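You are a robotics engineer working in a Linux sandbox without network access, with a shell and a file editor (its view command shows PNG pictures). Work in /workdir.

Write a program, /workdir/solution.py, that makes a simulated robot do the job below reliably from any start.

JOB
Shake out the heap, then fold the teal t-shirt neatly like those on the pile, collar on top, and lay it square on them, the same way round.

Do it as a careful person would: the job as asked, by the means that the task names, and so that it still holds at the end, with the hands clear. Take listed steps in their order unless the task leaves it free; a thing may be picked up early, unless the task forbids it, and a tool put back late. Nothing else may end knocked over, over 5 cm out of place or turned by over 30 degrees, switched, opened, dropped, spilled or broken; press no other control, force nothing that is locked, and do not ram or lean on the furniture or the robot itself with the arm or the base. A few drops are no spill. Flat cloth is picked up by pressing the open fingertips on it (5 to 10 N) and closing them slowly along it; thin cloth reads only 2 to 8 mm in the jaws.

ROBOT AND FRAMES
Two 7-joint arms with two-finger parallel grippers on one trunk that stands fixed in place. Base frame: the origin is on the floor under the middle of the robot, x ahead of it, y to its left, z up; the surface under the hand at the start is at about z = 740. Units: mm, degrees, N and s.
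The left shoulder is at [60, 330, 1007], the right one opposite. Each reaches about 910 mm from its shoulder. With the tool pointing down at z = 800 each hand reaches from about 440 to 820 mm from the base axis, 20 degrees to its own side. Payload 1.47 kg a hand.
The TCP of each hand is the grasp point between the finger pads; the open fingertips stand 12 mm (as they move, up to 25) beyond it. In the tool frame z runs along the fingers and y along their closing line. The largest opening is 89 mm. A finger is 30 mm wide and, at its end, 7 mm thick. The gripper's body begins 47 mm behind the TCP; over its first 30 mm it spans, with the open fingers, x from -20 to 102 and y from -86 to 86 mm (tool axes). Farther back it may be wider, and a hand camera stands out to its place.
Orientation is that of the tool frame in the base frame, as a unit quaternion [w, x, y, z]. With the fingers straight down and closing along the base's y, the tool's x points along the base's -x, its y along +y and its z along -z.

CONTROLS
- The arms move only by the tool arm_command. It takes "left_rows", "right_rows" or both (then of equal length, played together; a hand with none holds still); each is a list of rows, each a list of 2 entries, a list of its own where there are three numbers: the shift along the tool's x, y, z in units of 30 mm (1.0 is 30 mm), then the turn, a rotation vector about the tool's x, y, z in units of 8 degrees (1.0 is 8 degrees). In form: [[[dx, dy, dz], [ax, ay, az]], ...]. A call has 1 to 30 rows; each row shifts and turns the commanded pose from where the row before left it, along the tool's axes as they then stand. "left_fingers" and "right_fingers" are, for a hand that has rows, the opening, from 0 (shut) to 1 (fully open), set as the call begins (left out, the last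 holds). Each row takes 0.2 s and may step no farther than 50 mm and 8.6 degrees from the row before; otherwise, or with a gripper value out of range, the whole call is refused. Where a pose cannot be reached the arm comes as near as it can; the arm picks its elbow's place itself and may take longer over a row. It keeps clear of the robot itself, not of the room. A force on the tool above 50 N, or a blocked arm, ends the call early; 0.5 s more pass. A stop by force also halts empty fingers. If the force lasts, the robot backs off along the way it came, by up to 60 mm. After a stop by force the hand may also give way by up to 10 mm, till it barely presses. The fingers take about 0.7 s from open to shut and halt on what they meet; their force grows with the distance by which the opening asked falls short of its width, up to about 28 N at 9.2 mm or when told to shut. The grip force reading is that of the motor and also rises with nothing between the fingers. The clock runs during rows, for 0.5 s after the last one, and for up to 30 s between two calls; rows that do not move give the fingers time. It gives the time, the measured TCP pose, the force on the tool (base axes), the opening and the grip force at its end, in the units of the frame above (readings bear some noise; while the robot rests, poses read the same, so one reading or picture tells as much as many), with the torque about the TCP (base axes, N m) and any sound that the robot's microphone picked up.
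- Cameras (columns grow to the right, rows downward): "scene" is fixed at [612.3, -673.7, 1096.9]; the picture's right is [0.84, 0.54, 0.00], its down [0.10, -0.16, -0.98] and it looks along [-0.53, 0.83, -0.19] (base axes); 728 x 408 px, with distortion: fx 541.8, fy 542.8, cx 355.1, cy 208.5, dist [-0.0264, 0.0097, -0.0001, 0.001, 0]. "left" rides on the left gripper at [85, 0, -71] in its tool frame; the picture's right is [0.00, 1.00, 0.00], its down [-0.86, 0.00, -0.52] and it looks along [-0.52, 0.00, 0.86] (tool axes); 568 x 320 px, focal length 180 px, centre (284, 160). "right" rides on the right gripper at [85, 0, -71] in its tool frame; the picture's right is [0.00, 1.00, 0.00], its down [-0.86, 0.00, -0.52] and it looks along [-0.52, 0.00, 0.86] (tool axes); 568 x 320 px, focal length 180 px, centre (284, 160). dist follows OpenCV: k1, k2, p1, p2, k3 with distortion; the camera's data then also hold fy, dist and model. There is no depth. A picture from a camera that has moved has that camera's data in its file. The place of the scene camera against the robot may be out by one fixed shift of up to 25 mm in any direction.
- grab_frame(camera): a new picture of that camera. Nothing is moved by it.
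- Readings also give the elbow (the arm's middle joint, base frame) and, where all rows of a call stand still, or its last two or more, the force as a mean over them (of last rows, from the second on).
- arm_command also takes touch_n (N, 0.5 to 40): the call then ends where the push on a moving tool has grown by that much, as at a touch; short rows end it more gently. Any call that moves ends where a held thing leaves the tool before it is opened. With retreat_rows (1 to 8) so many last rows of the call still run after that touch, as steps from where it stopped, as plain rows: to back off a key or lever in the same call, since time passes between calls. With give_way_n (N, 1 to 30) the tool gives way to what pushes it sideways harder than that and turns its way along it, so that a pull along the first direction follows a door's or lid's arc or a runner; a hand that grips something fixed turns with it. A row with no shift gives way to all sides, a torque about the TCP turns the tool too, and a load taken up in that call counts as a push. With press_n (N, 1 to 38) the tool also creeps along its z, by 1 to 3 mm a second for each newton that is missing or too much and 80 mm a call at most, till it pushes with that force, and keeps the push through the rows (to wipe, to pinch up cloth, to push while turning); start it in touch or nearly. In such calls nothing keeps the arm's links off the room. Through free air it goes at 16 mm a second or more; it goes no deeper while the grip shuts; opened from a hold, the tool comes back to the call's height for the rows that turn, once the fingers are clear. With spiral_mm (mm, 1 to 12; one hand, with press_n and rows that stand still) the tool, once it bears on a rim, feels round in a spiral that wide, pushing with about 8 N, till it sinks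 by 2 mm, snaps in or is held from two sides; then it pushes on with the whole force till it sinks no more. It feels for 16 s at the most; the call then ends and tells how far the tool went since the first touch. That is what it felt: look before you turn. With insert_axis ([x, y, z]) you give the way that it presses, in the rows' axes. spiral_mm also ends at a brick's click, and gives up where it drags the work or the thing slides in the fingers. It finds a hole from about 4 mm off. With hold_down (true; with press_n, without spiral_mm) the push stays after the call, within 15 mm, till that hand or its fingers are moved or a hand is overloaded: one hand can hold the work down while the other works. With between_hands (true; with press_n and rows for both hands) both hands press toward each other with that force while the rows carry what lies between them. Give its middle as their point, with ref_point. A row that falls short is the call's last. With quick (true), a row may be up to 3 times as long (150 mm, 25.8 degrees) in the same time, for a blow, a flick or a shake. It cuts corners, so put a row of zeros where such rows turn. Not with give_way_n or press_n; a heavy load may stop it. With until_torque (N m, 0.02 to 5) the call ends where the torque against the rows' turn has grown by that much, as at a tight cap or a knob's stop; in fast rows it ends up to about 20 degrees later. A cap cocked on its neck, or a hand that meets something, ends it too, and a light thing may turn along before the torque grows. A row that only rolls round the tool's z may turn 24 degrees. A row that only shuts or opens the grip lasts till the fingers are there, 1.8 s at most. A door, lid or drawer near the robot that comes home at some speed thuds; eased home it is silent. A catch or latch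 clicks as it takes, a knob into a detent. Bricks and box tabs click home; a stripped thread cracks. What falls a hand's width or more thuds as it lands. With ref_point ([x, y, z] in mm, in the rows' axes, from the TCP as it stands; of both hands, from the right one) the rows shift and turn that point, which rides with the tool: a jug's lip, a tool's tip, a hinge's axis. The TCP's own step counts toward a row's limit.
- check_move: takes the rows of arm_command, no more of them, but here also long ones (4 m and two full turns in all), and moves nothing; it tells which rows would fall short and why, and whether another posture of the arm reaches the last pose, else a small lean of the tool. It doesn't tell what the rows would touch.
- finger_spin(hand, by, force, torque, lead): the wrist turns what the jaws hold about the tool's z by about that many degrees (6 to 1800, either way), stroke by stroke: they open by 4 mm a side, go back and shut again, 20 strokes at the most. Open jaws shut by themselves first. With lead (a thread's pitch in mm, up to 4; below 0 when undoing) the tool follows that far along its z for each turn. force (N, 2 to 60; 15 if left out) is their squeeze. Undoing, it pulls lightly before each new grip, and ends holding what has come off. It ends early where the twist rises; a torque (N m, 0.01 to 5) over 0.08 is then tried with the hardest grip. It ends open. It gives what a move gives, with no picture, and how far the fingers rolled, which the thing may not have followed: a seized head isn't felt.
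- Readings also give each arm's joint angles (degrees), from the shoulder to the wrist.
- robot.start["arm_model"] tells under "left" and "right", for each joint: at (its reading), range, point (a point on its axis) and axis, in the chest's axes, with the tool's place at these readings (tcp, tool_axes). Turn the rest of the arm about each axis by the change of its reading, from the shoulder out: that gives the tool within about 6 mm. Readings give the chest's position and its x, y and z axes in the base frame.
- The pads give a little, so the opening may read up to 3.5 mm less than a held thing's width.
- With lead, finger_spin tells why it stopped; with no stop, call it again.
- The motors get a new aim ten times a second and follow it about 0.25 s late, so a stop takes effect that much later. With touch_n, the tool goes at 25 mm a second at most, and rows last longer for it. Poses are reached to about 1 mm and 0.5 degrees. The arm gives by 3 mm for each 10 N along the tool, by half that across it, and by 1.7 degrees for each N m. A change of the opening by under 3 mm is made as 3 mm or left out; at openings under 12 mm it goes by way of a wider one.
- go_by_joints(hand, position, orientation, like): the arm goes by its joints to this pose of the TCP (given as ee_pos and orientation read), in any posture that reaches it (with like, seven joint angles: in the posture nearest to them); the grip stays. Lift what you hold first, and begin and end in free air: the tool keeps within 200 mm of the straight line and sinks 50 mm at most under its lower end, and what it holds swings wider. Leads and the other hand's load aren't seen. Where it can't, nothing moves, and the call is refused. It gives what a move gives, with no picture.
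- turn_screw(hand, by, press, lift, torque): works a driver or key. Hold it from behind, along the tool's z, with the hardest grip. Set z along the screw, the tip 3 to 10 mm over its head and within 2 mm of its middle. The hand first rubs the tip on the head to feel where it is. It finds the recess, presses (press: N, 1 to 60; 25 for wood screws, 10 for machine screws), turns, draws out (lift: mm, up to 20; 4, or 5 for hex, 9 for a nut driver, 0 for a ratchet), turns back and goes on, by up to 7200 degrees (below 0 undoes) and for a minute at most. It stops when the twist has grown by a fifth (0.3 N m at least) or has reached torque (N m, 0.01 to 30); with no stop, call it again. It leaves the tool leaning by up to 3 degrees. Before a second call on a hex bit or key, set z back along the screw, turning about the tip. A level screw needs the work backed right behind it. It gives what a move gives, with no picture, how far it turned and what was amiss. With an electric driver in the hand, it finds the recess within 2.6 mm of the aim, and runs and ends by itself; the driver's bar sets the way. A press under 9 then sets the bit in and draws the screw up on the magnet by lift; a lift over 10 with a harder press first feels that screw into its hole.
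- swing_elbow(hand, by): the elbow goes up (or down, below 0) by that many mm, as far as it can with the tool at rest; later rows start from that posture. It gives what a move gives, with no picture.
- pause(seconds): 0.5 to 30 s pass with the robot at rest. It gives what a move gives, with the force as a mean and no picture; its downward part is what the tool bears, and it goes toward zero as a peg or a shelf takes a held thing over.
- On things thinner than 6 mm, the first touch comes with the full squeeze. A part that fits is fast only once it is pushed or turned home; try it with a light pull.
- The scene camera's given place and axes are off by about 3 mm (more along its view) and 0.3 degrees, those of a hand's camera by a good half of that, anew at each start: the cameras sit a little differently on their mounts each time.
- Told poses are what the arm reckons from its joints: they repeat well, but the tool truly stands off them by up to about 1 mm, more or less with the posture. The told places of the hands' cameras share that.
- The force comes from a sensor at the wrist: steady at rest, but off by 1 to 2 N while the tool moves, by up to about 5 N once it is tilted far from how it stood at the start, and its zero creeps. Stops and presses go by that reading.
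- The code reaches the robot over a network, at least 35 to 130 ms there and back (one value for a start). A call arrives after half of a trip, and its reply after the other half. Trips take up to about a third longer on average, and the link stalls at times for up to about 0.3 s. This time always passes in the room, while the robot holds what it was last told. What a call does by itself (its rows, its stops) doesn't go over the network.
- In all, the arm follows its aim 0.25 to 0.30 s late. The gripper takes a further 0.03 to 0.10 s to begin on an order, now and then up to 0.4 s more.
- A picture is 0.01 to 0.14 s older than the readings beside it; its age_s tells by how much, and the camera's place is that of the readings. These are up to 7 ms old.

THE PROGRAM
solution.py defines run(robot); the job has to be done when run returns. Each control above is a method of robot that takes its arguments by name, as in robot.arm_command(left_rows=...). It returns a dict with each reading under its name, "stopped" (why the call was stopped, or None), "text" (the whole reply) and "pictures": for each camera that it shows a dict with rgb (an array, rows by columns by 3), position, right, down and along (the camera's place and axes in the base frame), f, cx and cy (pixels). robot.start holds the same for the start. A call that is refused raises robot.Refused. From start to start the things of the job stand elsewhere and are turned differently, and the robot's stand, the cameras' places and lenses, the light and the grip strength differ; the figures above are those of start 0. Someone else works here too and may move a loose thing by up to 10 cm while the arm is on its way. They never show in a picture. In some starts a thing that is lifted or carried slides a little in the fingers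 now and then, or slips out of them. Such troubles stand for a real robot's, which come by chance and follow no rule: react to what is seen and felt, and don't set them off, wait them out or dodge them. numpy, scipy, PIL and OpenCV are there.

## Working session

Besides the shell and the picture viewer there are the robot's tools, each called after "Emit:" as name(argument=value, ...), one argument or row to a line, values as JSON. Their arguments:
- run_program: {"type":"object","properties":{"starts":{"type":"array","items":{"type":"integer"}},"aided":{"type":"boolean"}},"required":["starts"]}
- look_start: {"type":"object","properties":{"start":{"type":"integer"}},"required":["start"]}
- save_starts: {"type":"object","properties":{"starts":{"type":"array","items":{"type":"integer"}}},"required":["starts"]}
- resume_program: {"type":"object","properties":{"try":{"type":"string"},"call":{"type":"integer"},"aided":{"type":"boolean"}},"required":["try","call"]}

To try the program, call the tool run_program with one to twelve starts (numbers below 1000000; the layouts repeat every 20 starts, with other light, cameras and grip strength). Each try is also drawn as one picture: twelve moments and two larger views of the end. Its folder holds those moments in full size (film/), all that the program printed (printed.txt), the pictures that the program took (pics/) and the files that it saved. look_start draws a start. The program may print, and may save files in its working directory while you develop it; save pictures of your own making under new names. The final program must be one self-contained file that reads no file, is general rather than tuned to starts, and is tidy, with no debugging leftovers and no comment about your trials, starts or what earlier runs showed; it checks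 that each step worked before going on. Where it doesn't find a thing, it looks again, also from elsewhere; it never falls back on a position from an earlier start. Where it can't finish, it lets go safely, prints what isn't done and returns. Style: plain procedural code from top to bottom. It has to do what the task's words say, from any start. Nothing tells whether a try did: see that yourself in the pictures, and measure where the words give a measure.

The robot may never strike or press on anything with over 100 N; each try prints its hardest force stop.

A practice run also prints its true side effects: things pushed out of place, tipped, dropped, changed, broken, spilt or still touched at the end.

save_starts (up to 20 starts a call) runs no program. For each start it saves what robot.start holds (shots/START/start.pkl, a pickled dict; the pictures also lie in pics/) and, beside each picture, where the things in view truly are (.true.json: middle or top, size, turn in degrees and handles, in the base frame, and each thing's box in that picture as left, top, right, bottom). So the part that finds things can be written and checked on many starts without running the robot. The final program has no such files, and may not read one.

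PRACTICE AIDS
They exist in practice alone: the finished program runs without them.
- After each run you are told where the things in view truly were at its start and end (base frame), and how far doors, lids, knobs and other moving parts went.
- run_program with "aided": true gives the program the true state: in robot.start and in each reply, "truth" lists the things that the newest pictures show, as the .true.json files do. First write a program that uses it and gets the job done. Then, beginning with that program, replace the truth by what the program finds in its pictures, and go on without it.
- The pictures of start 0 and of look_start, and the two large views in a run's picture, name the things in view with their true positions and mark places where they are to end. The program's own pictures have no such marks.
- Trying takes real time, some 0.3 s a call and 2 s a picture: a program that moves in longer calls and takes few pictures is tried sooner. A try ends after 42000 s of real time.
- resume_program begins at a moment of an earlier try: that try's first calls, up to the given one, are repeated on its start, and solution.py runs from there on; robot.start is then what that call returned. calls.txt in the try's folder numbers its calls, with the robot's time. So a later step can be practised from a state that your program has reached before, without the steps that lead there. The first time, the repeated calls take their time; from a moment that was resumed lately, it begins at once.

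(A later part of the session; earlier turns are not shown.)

```bash
cd /workdir; wc -l dev/*.py
```

```text
  237 dev/cloth.py
   15 dev/col.py
  164 dev/exp005.py
   37 dev/fake.py
   31 dev/geo.py
  150 dev/jit.py
   21 dev/kin.py
   69 dev/lib0.py
   88 dev/lib1.py
   29 dev/lib2.py
   20 dev/mont.py
  299 dev/p1.py
  259 dev/p2.py
  182 dev/sim.py
    7 dev/t1.py
   14 dev/t2.py
   32 dev/tB.py
   22 dev/tC.py
   12 dev/tD.py
   17 dev/tP.py
   14 dev/tP2.py
 1719 total
```

```bash
cd /workdir; cat dev/p1.py
```

```text
import cv2
import numpy as np
from scipy.spatial.transform import Rotation

HANDS = ("left", "right")
SHOULDER = {"left": np.array([60.0, 330.0, 1007.0]), "right": np.array([60.0, -330.0, 1007.0])}
UP = np.array([0.0, 0.0, 1.0])
TABLE = 740.0
TIP = 24.6                  # the fingertips stand this far beyond the TCP
WRIST_BACK, WRIST_IN = 271.6, 76.0   # the wrist's place from the fingertips
CELL = 3.0                  # the top view has cells of this size, from this corner on
MAP_X, MAP_Y = 141.0, -870.0
MAP_SHAPE = (250, 460)

state = {}


# ---------------------------------------------------------------- geometry

def heading(angle):
    return np.array([np.cos(np.radians(angle)), np.sin(np.radians(angle)), 0.0])


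def bearing(v):
    return float(np.degrees(np.arctan2(v[1], v[0])))


def wrap(angle):
    return (angle + 180.0) % 360.0 - 180.0


def spot(x, y, height=0.0):
    return np.array([x, y, TABLE + height])


def tool_axes(yaw, lean):
    """Fingers down with the camera toward yaw, then tipped toward lean by its length in degrees."""
    tipped = Rotation.from_rotvec(np.radians([lean[1], -lean[0], 0.0]))
    return (tipped * Rotation.from_euler("z", yaw, degrees=True)).as_matrix() * [1, -1, -1]


def least_tilt(hand, tip, stretch=615.0):
    """The smallest outward tilt with which the arm reaches this place; inward close to the shoulder."""
    offset = tip - SHOULDER[hand]
    radius = np.hypot(offset[0], offset[1])
    tilts = np.arange(-np.clip((275.0 - radius) * 0.3, 0.0, 30.0), 125.0, 0.5)
    sin, cos = np.sin(np.radians(tilts)), np.cos(np.radians(tilts))
    wrist = np.hypot(radius - WRIST_BACK * sin - WRIST_IN * cos, offset[2] + WRIST_BACK * cos - WRIST_IN * sin)
    return float(tilts[np.argmax(wrist <= max(stretch, wrist.min() + 6.0))])


def aim(hand, tip, yaw=None, tilt=None):
    """A target for the fingertips, as (place, yaw, lean)."""
    outward = bearing(tip - SHOULDER[hand])
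    needed = least_tilt(hand, tip)
    tilt = needed if tilt is None else max(tilt, needed)
    return tip, outward if yaw is None else yaw, heading(outward) * tilt


# ------------------------------------------------------------------ motion

def remember(reply):
    for key, value in reply.items():
        if key.startswith(HANDS):
            state[key] = value
    state["t"] = reply.get("t")
    return reply


def measured(hand):
    w, x, y, z = state[hand + "_orientation"]
    return np.array(state[hand + "_ee_pos"], float), Rotation.from_quat([x, y, z, w]).as_matrix()


def stance(hand):
    """Where the hand is, as (place of the fingertips, yaw, lean)."""
    tcp, axes = measured(hand)
    lean = heading(bearing(axes[:, 2])) * np.degrees(np.arccos(np.clip(-axes[2, 2], -1.0, 1.0)))
    level = tool_axes(0.0, lean).T @ axes
    return tcp + TIP * axes[:, 2], -bearing(level[:, 0]), lean


def leg_poses(hand, start, end, count):
    """TCP poses from start to end; the wrist never rolls through the back of its range."""
    out = [bearing(target[0] - SHOULDER[hand]) for target in (start, end)]
    roll = wrap(end[1] - out[1]) + out[1] - wrap(start[1] - out[0]) - out[0]
    poses = []
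    for t in np.arange(1, count + 1) / count:
        tip = start[0] + (end[0] - start[0]) * t
        lean = start[2] + (end[2] - start[2]) * t
        outward = heading(bearing(tip - SHOULDER[hand]))
        needed = least_tilt(hand, tip, 636.0)
        if t < 1 and needed > 0:
            lean = lean + outward * max(0.0, needed - lean @ outward)
        axes = tool_axes(start[1] + roll * t, lean)
        poses.append((tip - TIP * axes[:, 2], axes))
    return poses


def rows_through(start, poses):
    rows = []
    for (place, axes), (next_place, next_axes) in zip([start] + poses, poses):
        shift = axes.T @ (next_place - place) / 30.0
        turn = np.degrees(Rotation.from_matrix(axes.T @ next_axes).as_rotvec()) / 8.0
        rows.append([shift.tolist(), turn.tolist()])
    return rows


def move(robot, legs, fingers=None, touch=None):
    """Play legs of (targets by hand, mm a row); a leg without targets rests that many rows.

    Returns why the arms stopped early, or None."""
    hands = [h for h in HANDS if h in (fingers or {}) or any(h in targets for targets, _ in legs)]
    quick = any(pace > 48 for _, pace in legs)
    here = {h: stance(h) for h in hands}
    pose = {h: measured(h) for h in hands}
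    rows = {h: [] for h in hands}
    for targets, pace in legs:
        ends = {h: targets.get(h, here[h]) for h in hands}
        count = 1 if targets else pace
        while True:
            poses = {h: leg_poses(h, here[h], ends[h], count) for h in hands}
            part = {h: rows_through(pose[h], poses[h]) for h in hands}
            shift, turn = np.linalg.norm([part[h] for h in hands], axis=3).max(axis=(0, 1))
            excess = max(shift * 30.0 / pace, turn * 8.0 / (np.clip(pace / 5.0, 12.0, 24.0) if quick else 8.4))
            if excess <= 1.0:
                break
            count = max(count + 1, int(count * min(excess, 4.0)))
        for h in hands:
            rows[h] += part[h]
            here[h], pose[h] = ends[h], poses[h][-1]
    for first in range(0, len(rows[hands[0]]), 30):
        call = {h + "_rows": rows[h][first:first + 30] for h in hands}
        call.update({h + "_fingers": opening for h, opening in (fingers or {}).items()})
        if quick:
            call["quick"] = True
        if touch:
            call["touch_n"] = touch
        reply = remember(robot.arm_command(**call))
        trace(reply)
        if reply["stopped"]:
            return reply["stopped"]
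    return None


def shifted(hands, shift):
    """Targets that keep the hands as they stand, moved by shift."""
    targets = {}
    for hand in hands:
        tip, yaw, lean = stance(hand)
        targets[hand] = (tip + shift, yaw, lean)
    return targets


def pair(middle, toward_left, span, yaws):
    """Targets for both hands, span apart about middle, the left one toward that bearing."""
    half = heading(toward_left) * span / 2.0
    return {"left": aim("left", middle + half, yaws[0]), "right": aim("right", middle - half, yaws[1])}


def holding(hands):
    return all(state[hand + "_opening"] > 0.8 for hand in hands)


def pinch_target(hand, place, yaw):
    """Both fingertips on the surface; far out, the hand tips about its closing line only."""
    tilt = least_tilt(hand, place, 630.0)
    if tilt == 0.0:
        return place, yaw, np.zeros(3)
    outward = bearing(place - SHOULDER[hand])
    skew = (yaw - outward + 90.0) % 180.0 - 90.0
    kept = np.clip(skew, -35.0, 35.0)
    tilt /= np.cos(np.radians(kept))
    return place + UP * 15.0 * np.sin(np.radians(abs(tilt))), yaw + kept - skew, heading(outward + kept) * tilt


def pinch(robot, grips, opening=0.45, feel=False):
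    """Press the open fingertips on the cloth at {hand: (place, yaw)} and shut them."""
    ends = {hand: pinch_target(hand, place, yaw) for hand, (place, yaw) in grips.items()}
    above, near = ({h: (tip + UP * rise, yaw, lean) for h, (tip, yaw, lean) in ends.items()}
                   for rise in (130.0, 45.0 if feel else 22.0))
    if move(robot, [(above, 110), (near, 60)], {hand: opening for hand in grips}):
        return False
    move(robot, [(ends, 12)], touch=5.0 if feel else None)
    move(robot, [({}, 1)], {hand: 0.0 for hand in grips})
    return holding(grips)


def release(robot, hands):
    move(robot, [({}, 1)], {hand: 0.3 for hand in hands})


def tauten(robot, most):
    """Part the hands slowly until the cloth between them pulls, and give the span to work with."""
    left, right = stance("left"), stance("right")
    span = np.linalg.norm(left[0] - right[0])
    half = (left[0] - right[0]) / span * (most - span) / 2.0
    move(robot, [({"left": (left[0] + half,) + left[1:], "right": (right[0] - half,) + right[1:]}, 10)], touch=3.0)
    return np.linalg.norm(stance("left")[0] - stance("right")[0]) - 18.0


# -------------------------------------------------------------- perception

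def hidden_by_gripper(shape, opening):
    mask = np.zeros(shape, np.uint8)
    wedge = np.array([(0.77 * opening - 8, 168), (0.77 * opening + 22, 168), (opening + 55, 222),
                      (opening + 135, 272), (230, 320), (0, 320), (0, 272), (opening - 12, 272),
                      (0.9 * opening - 12, 235)])
    for side in (1, -1):
        cv2.fillPoly(mask, [(wedge * [side, 1] + [shape[1] / 2, 0]).astype(np.int32)], 1)
    return mask


def map_points():
    return np.stack(np.meshgrid(MAP_X + CELL * np.arange(MAP_SHAPE[0]), MAP_Y + CELL * np.arange(MAP_SHAPE[1]),
                                indexing="ij"), axis=-1)


def flatten(picture, opening, height):
    """A picture laid on the level plane at that height: its colours, and where it shows that plane."""
    rays = np.dstack([map_points(), np.full(MAP_SHAPE, TABLE + height)]) - picture["position"]
    depth = np.maximum(rays @ picture["along"], 1.0)
    u = (picture["cx"] + picture["f"] * (rays @ picture["right"]) / depth).astype(np.float32)
    v = (picture["cy"] + picture["f"] * (rays @ picture["down"]) / depth).astype(np.float32)
    rgb = cv2.GaussianBlur(np.asarray(picture["rgb"], np.float32), (0, 0), 0.7)
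    clear = 1 - hidden_by_gripper(rgb.shape[:2], opening)
    clear[[0, -1]] = clear[:, [0, -1]] = 0
    return cv2.remap(rgb, u, v, cv2.INTER_LINEAR), cv2.remap(clear, u, v, cv2.INTER_NEAREST) > 0


def top_view(shots, height=5.0):
    """Maps of the teal cloth (1 cloth, -1 bare, 0 unseen) and of the white print on it."""
    cloth, bare, white = (np.zeros(MAP_SHAPE, bool) for _ in range(3))
    for picture, opening in shots:
        rgb, seen = flatten(picture, opening, height)
        red, green, blue = np.log(rgb + 4.0).transpose(2, 0, 1)
        teal = ((2 * green - red - blue > 0.2) & (green - red > 0.23)).astype(np.uint8)
        teal = cv2.morphologyEx(teal, cv2.MORPH_OPEN, np.ones((3, 3), np.uint8))
        outlines, _ = cv2.findContours(teal, cv2.RETR_EXTERNAL, cv2.CHAIN_APPROX_SIMPLE)
        solid = cv2.drawContours(np.zeros_like(teal), [c for c in outlines if cv2.contourArea(c) > 60], -1, 1, -1) > 0
        if solid.any():
            inner = cv2.erode(solid.astype(np.uint8), np.ones((5, 5), np.uint8)) > 0
            white |= inner & seen & (red > np.median(red[solid]) + 0.55) & (green - red < 0.3)
        cloth |= solid
        bare |= seen & ~solid
    return np.where(bare, -1.0, cloth).astype(np.float32), white


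def shoot(robot, hands):
    return [(robot.grab_frame(camera=hand)["pictures"][hand], state[hand + "_opening"]) for hand in hands]


def at_pose(pose, along, left, height=0.0):
    """The point so far along and to the left of a pose (x, y, bearing)."""
    return spot(pose[0], pose[1], height) + heading(pose[2]) * along + heading(pose[2] + 90.0) * left


def outline(*chains):
    """Points every 12 mm along chains of (along, left) that run anticlockwise, with outward normals."""
    points, normals = [], []
    for chain in chains:
        for a, b in zip(np.array(chain[:-1], float), np.array(chain[1:], float)):
            length = np.linalg.norm(b - a)
            count = max(1, round(length / 12.0))
            points += [a + (b - a) * (i + 0.5) / count for i in range(count)]
            normals += [np.array([b[1] - a[1], a[0] - b[0]]) / length] * count
    return np.array(points), np.array(normals)


def fit_outline(view, shape, guess, reach, swing):
    """The pose near guess at which the shape lies on the cloth's edge, and how much of it does."""
    points, normals = shape
    best, match = np.array(guess, float), 0.0
    for blur, shifts, turns in ((12.0, np.arange(-reach, reach + 1, 10.0), np.arange(-swing, swing + 1, 3.0)),
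                                (5.0, np.arange(-12.0, 13.0, 2.0), np.arange(-3.0, 3.1, 0.75))):
        soft = cv2.GaussianBlur(view, (0, 0), blur / CELL)
        offsets = np.stack(np.meshgrid(shifts, shifts), axis=-1).reshape(-1, 1, 2) + best[:2]
        found = []
        for turn in best[2] + turns:
            axes = np.array([heading(turn)[:2], heading(turn + 90.0)[:2]])
            sides = []
            for side in (-1.5, 1.5):
                cells = (((points + side * blur * normals) @ axes + offsets - [MAP_X, MAP_Y]) / CELL).astype(np.float32)
                sides.append(cv2.remap(soft, cells[..., 1], cells[..., 0], cv2.INTER_LINEAR))
            scores = (sides[0] - sides[1]).mean(axis=1) / 1.73
            found.append((scores.max(), *offsets[scores.argmax(), 0], turn))
        match, best = max(found)[0], np.array(max(found)[1:])
    return best, float(match)


def blobs(mask):
    """The points of each connected patch, largest first."""
    count, labels = cv2.connectedComponents(mask.astype(np.uint8))
    points = map_points()
    return sorted((points[labels == i] for i in range(1, count)), key=len, reverse=True)


def in_frame(points, pose):
    return (points - pose[:2]) @ np.array([heading(pose[2])[:2], heading(pose[2] + 90.0)[:2]]).T
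```

```bash
cd /workdir; cat dev/p2.py
```

```text
PILE_HEIGHT = 40.0
PILE_LENGTH, PILE_WIDTH = 372.0, 286.0
PILE_SHAPE = outline([(160, 77), (136, 137), (-184, 137), (-184, -137), (136, -137), (160, -77), (138, 0), (160, 77)])


def find_pile(shots):
    """The pose of the pile's top shirt, heading toward its collar, or None."""
    view, _ = top_view(shots, PILE_HEIGHT)
    best = (None, 0.5)
    for patch in blobs(view > 0)[:2]:
        if len(patch) * CELL ** 2 < 0.6 * PILE_LENGTH * PILE_WIDTH:
            continue
        (x, y), (a, b), angle = cv2.minAreaRect(patch.astype(np.float32))
        for turn in (0.0, 180.0):
            pose, match = fit_outline(view, PILE_SHAPE, (x, y, angle + turn + (90.0 if b > a else 0.0)), 40.0, 9.0)
            if match > best[1]:
                best = (np.array([pose[0], pose[1], wrap(pose[2])]), match)
    return best[0]


def without_pile(view):
    local = np.abs(in_frame(map_points(), state["pile"]))
    return np.where((local[..., 0] < PILE_LENGTH / 2 + 45) & (local[..., 1] < PILE_WIDTH / 2 + 30), np.minimum(view, 0), view)


def lookout(hand):
    return aim(hand, spot(440, 170, 470), 0.0, 15.0) if hand == "left" else aim(hand, spot(460, -330, 485), 0.0, 17.0)


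def survey(robot):
    """Raise both hands and map the loose shirt and its print."""
    low = [hand for hand in HANDS if stance(hand)[0][2] < TABLE + 200]
    legs = [(shifted(low, UP * 110.0), 60)] if low else []
    move(robot, legs + [({hand: lookout(hand) for hand in HANDS}, 120)], {"left": 1.0, "right": 1.0} if not low else None)
    shots = shoot(robot, HANDS)
    pile = find_pile(shots[:1])
    if pile is not None:
        state["pile"] = pile
    view, white = top_view(shots)
    view = without_pile(view)
    return view, white & (view > 0)


def end_of(patch, direction, inset=28.0):
    """A place just inside the end of the patch that lies farthest in that direction."""
    depth = patch @ direction[:2]
    end = patch[depth > depth.max() - 6.0].mean(axis=0)
    inward = patch[np.linalg.norm(patch - end, axis=1) < 2.2 * inset].mean(axis=0) - end
    return spot(*(end + inward / max(np.linalg.norm(inward), 1e-6) * inset))


def loose_end(patch):
    """The part of the heap that sticks out most where the right hand can pinch it."""
    middle = patch.mean(axis=0)
    ends = []
    for angle in range(0, 360, 15):
        place = end_of(patch, heading(angle))
        radius = np.linalg.norm((place - SHOULDER["right"])[:2])
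        if 215 < radius < 790:
            ends.append((np.linalg.norm(place[:2] - middle), place[0], place[1]))
    return spot(*max(ends)[1:]) if ends else spot(*middle)


def hang_and_shake(robot):
    top = aim("right", spot(490, -130, 900))
    dip = (top[0] - UP * 125.0,) + top[1:]
    legs = [(shifted(["right"], UP * 120.0), 60), ({"right": aim("right", spot(480, -250, 520))}, 100), ({"right": top}, 100)]
    for _ in range(2):
        legs += [({"right": dip}, 140), ({}, 1), ({"right": top}, 140), ({}, 1)]
    return not move(robot, legs + [({}, 3)]) and holding(["right"])


def shake_out(robot, view):
    """Hang the shirt by a loose end and trail it onto the table, so that its lowest corner lies free."""
    if not pinch(robot, {"right": (loose_end(blobs(view > 0)[0]), 0.0)}, feel=True) or not hang_and_shake(robot):
        return False
    move(robot, [({"right": aim("right", spot(480, -420, 480))}, 70), ({"right": aim("right", spot(480, -720, 130))}, 70)])
    release(robot, ["right"])
    return True


def lay_toward_robot(robot, left_y, span, depth, yaws):
    """Trail the cloth that hangs between the hands onto the table, from the far side to the near one."""
    y = left_y - span / 2.0
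    stopped = move(robot, [(pair(spot(795, y, depth + 15), 90.0, span, yaws), 70), ({}, 3),
                           (pair(spot(795, y, depth - 15), 90.0, span, yaws), 45),
                           (pair(spot(795 - depth + 90, y, 90), 90.0, span, yaws), 55),
                           (pair(spot(215, y, 40), 90.0, span, yaws), 45),
                           (pair(spot(210, y, 20), 90.0, span - 20.0, yaws), 20)])
    return not stopped and holding(HANDS)


def spread_diagonal(robot, corner):
    """Hang the shirt by a corner, take the lowest one with the left hand and lay it out between the two."""
    if not pinch(robot, {"right": (corner, 45.0)}) or not hang_and_shake(robot):
        return False
    move(robot, [({"right": aim("right", spot(480, -130, 820))}, 60),
                 ({"right": aim("right", spot(480, -480, 590)), "left": aim("left", spot(440, 20, 330), -70.0)}, 60),
                 ({"left": (spot(440, -40, 330), -70.0, heading(-70.0) * 35.0)}, 60)])
    patches = blobs(without_pile(top_view(shoot(robot, ["left"]))[0]) > 0)
    if not patches or not pinch(robot, {"left": (end_of(patches[0], heading(90.0)), -30.0)}):
        return False
    yaws = (-30.0, 0.0)
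    if move(robot, [(shifted(["left"], UP * 110.0), 60), (pair(spot(560, -370, 600), 90.0, 660.0, yaws), 90)]):
        return False
    span = tauten(robot, 830.0)
    note("span", span)
    if not holding(HANDS) or not lay_toward_robot(robot, 5.0, min(span, 790.0), 500.0, yaws):
        return False
    release(robot, HANDS)
    return True


def start_posture(robot):
    for hand, like in zip(HANDS, ([24, 0, 0, 90, 0, 75, 0], [0, 0, 0, 90, 0, 75, 0])):
        tip, yaw, lean = lookout(hand)
        axes = tool_axes(yaw, lean)
        x, y, z, w = Rotation.from_matrix(axes).as_quat().tolist()
        remember(robot.go_by_joints(hand=hand, position=(tip - TIP * axes[:, 2]).tolist(), orientation=[w, x, y, z], like=like))

SIDE_SHAPE = outline([(0, 150), (0, -228), (400, -228)], [(615, -228), (665, -80), (640, 0), (665, 80), (645, 140)])
BASE_SHAPE = outline([(110, 228), (0, 228), (0, -228), (110, -228)])
COLLAR_SHAPE = outline([(-40, -200), (0, -80), (-25, 0), (0, 80), (-40, 200)])
FOLDED_LENGTH = 362.0


def inside_edge(view, place, outward, inset):
    """Slide place along outward until it lies inset within the cloth's edge."""
    steps = np.arange(-45.0, 90.0, CELL)
    cells = ((place[:2] + np.outer(steps, outward[:2]) - [MAP_X, MAP_Y]) / CELL).astype(np.float32)
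    values = cv2.remap(view, cells[None, :, 1], cells[None, :, 0], cv2.INTER_NEAREST)[0]
    edge = np.argmax(values <= 0)
    return place + outward * (steps[edge] - inset) if edge > 0 and values[edge] < 0 else place


def diagonal_grips(patch):
    """In a shirt laid by a hem corner and the opposite sleeve: the hem corner and the shoulder on its side."""
    ends = [end_of(patch, heading(angle)) for angle in (105.0, -105.0)]
    bulk = [np.sum(np.linalg.norm(patch - end[:2], axis=1) < 170.0) for end in ends]
    note("bulk", bulk)
    if bulk[0] < bulk[1]:
        return ends[0], None
    sleeve = patch[np.argmax(patch[:, 0])]
    ring = patch[np.abs(np.linalg.norm(patch - sleeve, axis=1) - 180.0) < 6.0]
    return ends[1], spot(*ring[np.argmax(ring @ heading(45.0)[:2])]) - heading(45.0) * 32.0


def lay_by_side(robot, shoulder, corner):
    """Hang the shirt by a shoulder and the hem corner below it, and lay it out with the collar to the left."""
    if not pinch(robot, {"left": (shoulder, -90.0), "right": (corner, -90.0)}):
        return False
    yaws = (-90.0, -90.0)
    if move(robot, [(shifted(HANDS, UP * 110.0), 60), (pair(spot(600, -340, 590), 90.0, 500.0, yaws), 90)]):
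        return False
    span = tauten(robot, 680.0)
    note("span", span)
    if not holding(HANDS) or not lay_toward_robot(robot, -50.0, span, 540.0, yaws):
        return False
    release(robot, HANDS)
    return True


def fold_hem_under(robot, view, pose, face_up):
    """Hang the shirt by both shoulders, lay its lower half down and the upper half over it, print on top."""
    near, far = (inside_edge(view, at_pose(pose, 595.0, side * 180.0), heading(pose[2]), 34.0) for side in (1, -1))
    turn = 90.0 if face_up else -90.0
    yaws = (0.0, 0.0) if face_up else (-180.0, 0.0)
    places = (near, far) if face_up else (far, near)
    if not pinch(robot, {hand: (place, yaw) for hand, place, yaw in zip(HANDS, places, yaws)}):
        return False
    span = np.linalg.norm(near - far)
    depth = np.mean(in_frame(np.array([near[:2], far[:2]]), pose)[:, 0]) - 20.0
    lower = 654.0 - FOLDED_LENGTH
    fold_x, y = 300.0, -290.0
    hem_x = fold_x + lower
    middle = (near + far) / 2.0
    legs = []
    for place, done in ((middle + [0, -60, 150], 0.0), (middle + [60, -170, 430], 0.5), (spot(hem_x, y, depth + 45), 1.0)):
        legs.append((pair(place, 90.0 + turn * (1 - done), span, np.subtract(yaws, turn * done)), 75))
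    yaws = np.subtract(yaws, turn)
    if move(robot, legs + [({}, 4)]) or not holding(HANDS):
        return False
    upper = depth - lower
    path = [spot(hem_x, y, depth), spot(fold_x - 10, y, upper + 10), spot(fold_x + 90, y, upper - 50),
            spot(fold_x + upper - 40, y, 90), spot(fold_x + upper + 5, y, 25)]
    if move(robot, [(pair(place, 90.0, span, yaws), 45) for place in path]) or not holding(HANDS):
        return False
    release(robot, HANDS)
    return True


def side_pair(pose, along, left, height, span):
    """Targets on a line along the pose, the left hand toward the collar; the right one leans in from its side."""
    far, near = (at_pose(pose, along + side * span / 2.0, left, height) for side in (1, -1))
    return {"left": aim("left", far, pose[2]),
            "right": aim("right", near, pose[2] + 180.0, np.clip(near[1] * 0.12, 0.0, 35.0))}


def fold_sides_onto_pile(robot, base, collar):
    """Hang the shirt by its left fold line and lay it on the pile, so that both sides go under."""
    far, near = at_pose(collar, -98.0, 146.0), at_pose(base, 36.0, 146.0)
    axis = bearing(far - near)
    if not pinch(robot, {"left": (far, axis), "right": (near, axis + 180.0)}):
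        return False
    span = np.linalg.norm(far - near)
    middle = (far + near) / 2.0
    pile = state["pile"]
    along = -185.0 + 36.0 + span / 2.0
    legs = [(side_pair((middle[0], middle[1], axis), 0.0, -70.0, 200.0, span), 70),
            (side_pair((middle[0], middle[1], axis), 0.0, 0.0, 560.0, span), 70),
            (side_pair(pile, along, 70.0, PILE_HEIGHT + 530.0, span), 48), ({}, 5)]
    if move(robot, legs) or not holding(HANDS):
        return False
    path = [(70.0, 495.0), (-160.0, 275.0), (-90.0, 215.0), (60.0, 90.0), (105.0, 35.0)]
    if move(robot, [(side_pair(pile, along, left, PILE_HEIGHT + height, span), 40) for left, height in path]):
        return False
    release(robot, HANDS)
    return True


def run(robot):
    remember(robot.start)
    start_posture(robot)
    stage = "heap"
    for _ in range(14):
        view, white = survey(robot)
        patch = blobs(view > 0)[0]
        note("stage", stage, state["t"])
        if stage == "heap":
            stage = "trailed" if shake_out(robot, view) else "heap"
        elif stage == "trailed":
            stage = "diagonal" if spread_diagonal(robot, end_of(patch, heading(90.0))) else "heap"
        elif stage == "diagonal":
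            corner, shoulder = diagonal_grips(patch)
            if shoulder is None:
                stage = "diagonal" if spread_diagonal(robot, corner) else "heap"
            else:
                stage = "open" if lay_by_side(robot, shoulder, corner) else "heap"
        elif stage == "open":
            pose, match = fit_outline(view, SIDE_SHAPE, (410.0, -660.0, 90.0), 90.0, 18.0)
            note("open", pose, match, white.sum())
            if match > 0.7:
                stage = "halved" if fold_hem_under(robot, view, pose, white.sum() > 30) else "heap"
            elif match > 0.35:
                shoulder = inside_edge(view, at_pose(pose, 590.0, -195.0), heading(pose[2]), 32.0)
                corner = inside_edge(view, at_pose(pose, 32.0, -195.0), -heading(pose[2]), 32.0)
                stage = "open" if lay_by_side(robot, shoulder, inside_edge(view, corner, heading(pose[2] - 90.0), 34.0)) else "heap"
            else:
                stage = "heap"
        elif stage == "halved":
            base, match = fit_outline(view, BASE_SHAPE, (300.0, -290.0, 0.0), 70.0, 12.0)
            collar, match2 = fit_outline(view, COLLAR_SHAPE, (*at_pose(base, FOLDED_LENGTH, 0.0)[:2], base[2]), 50.0, 9.0)
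            note("halved", base, match, collar, match2, white.sum())
            stage = "done" if fold_sides_onto_pile(robot, base, collar) else "heap"
        else:
            return
def trace(r):pass
def note(*a):print(*a)
```

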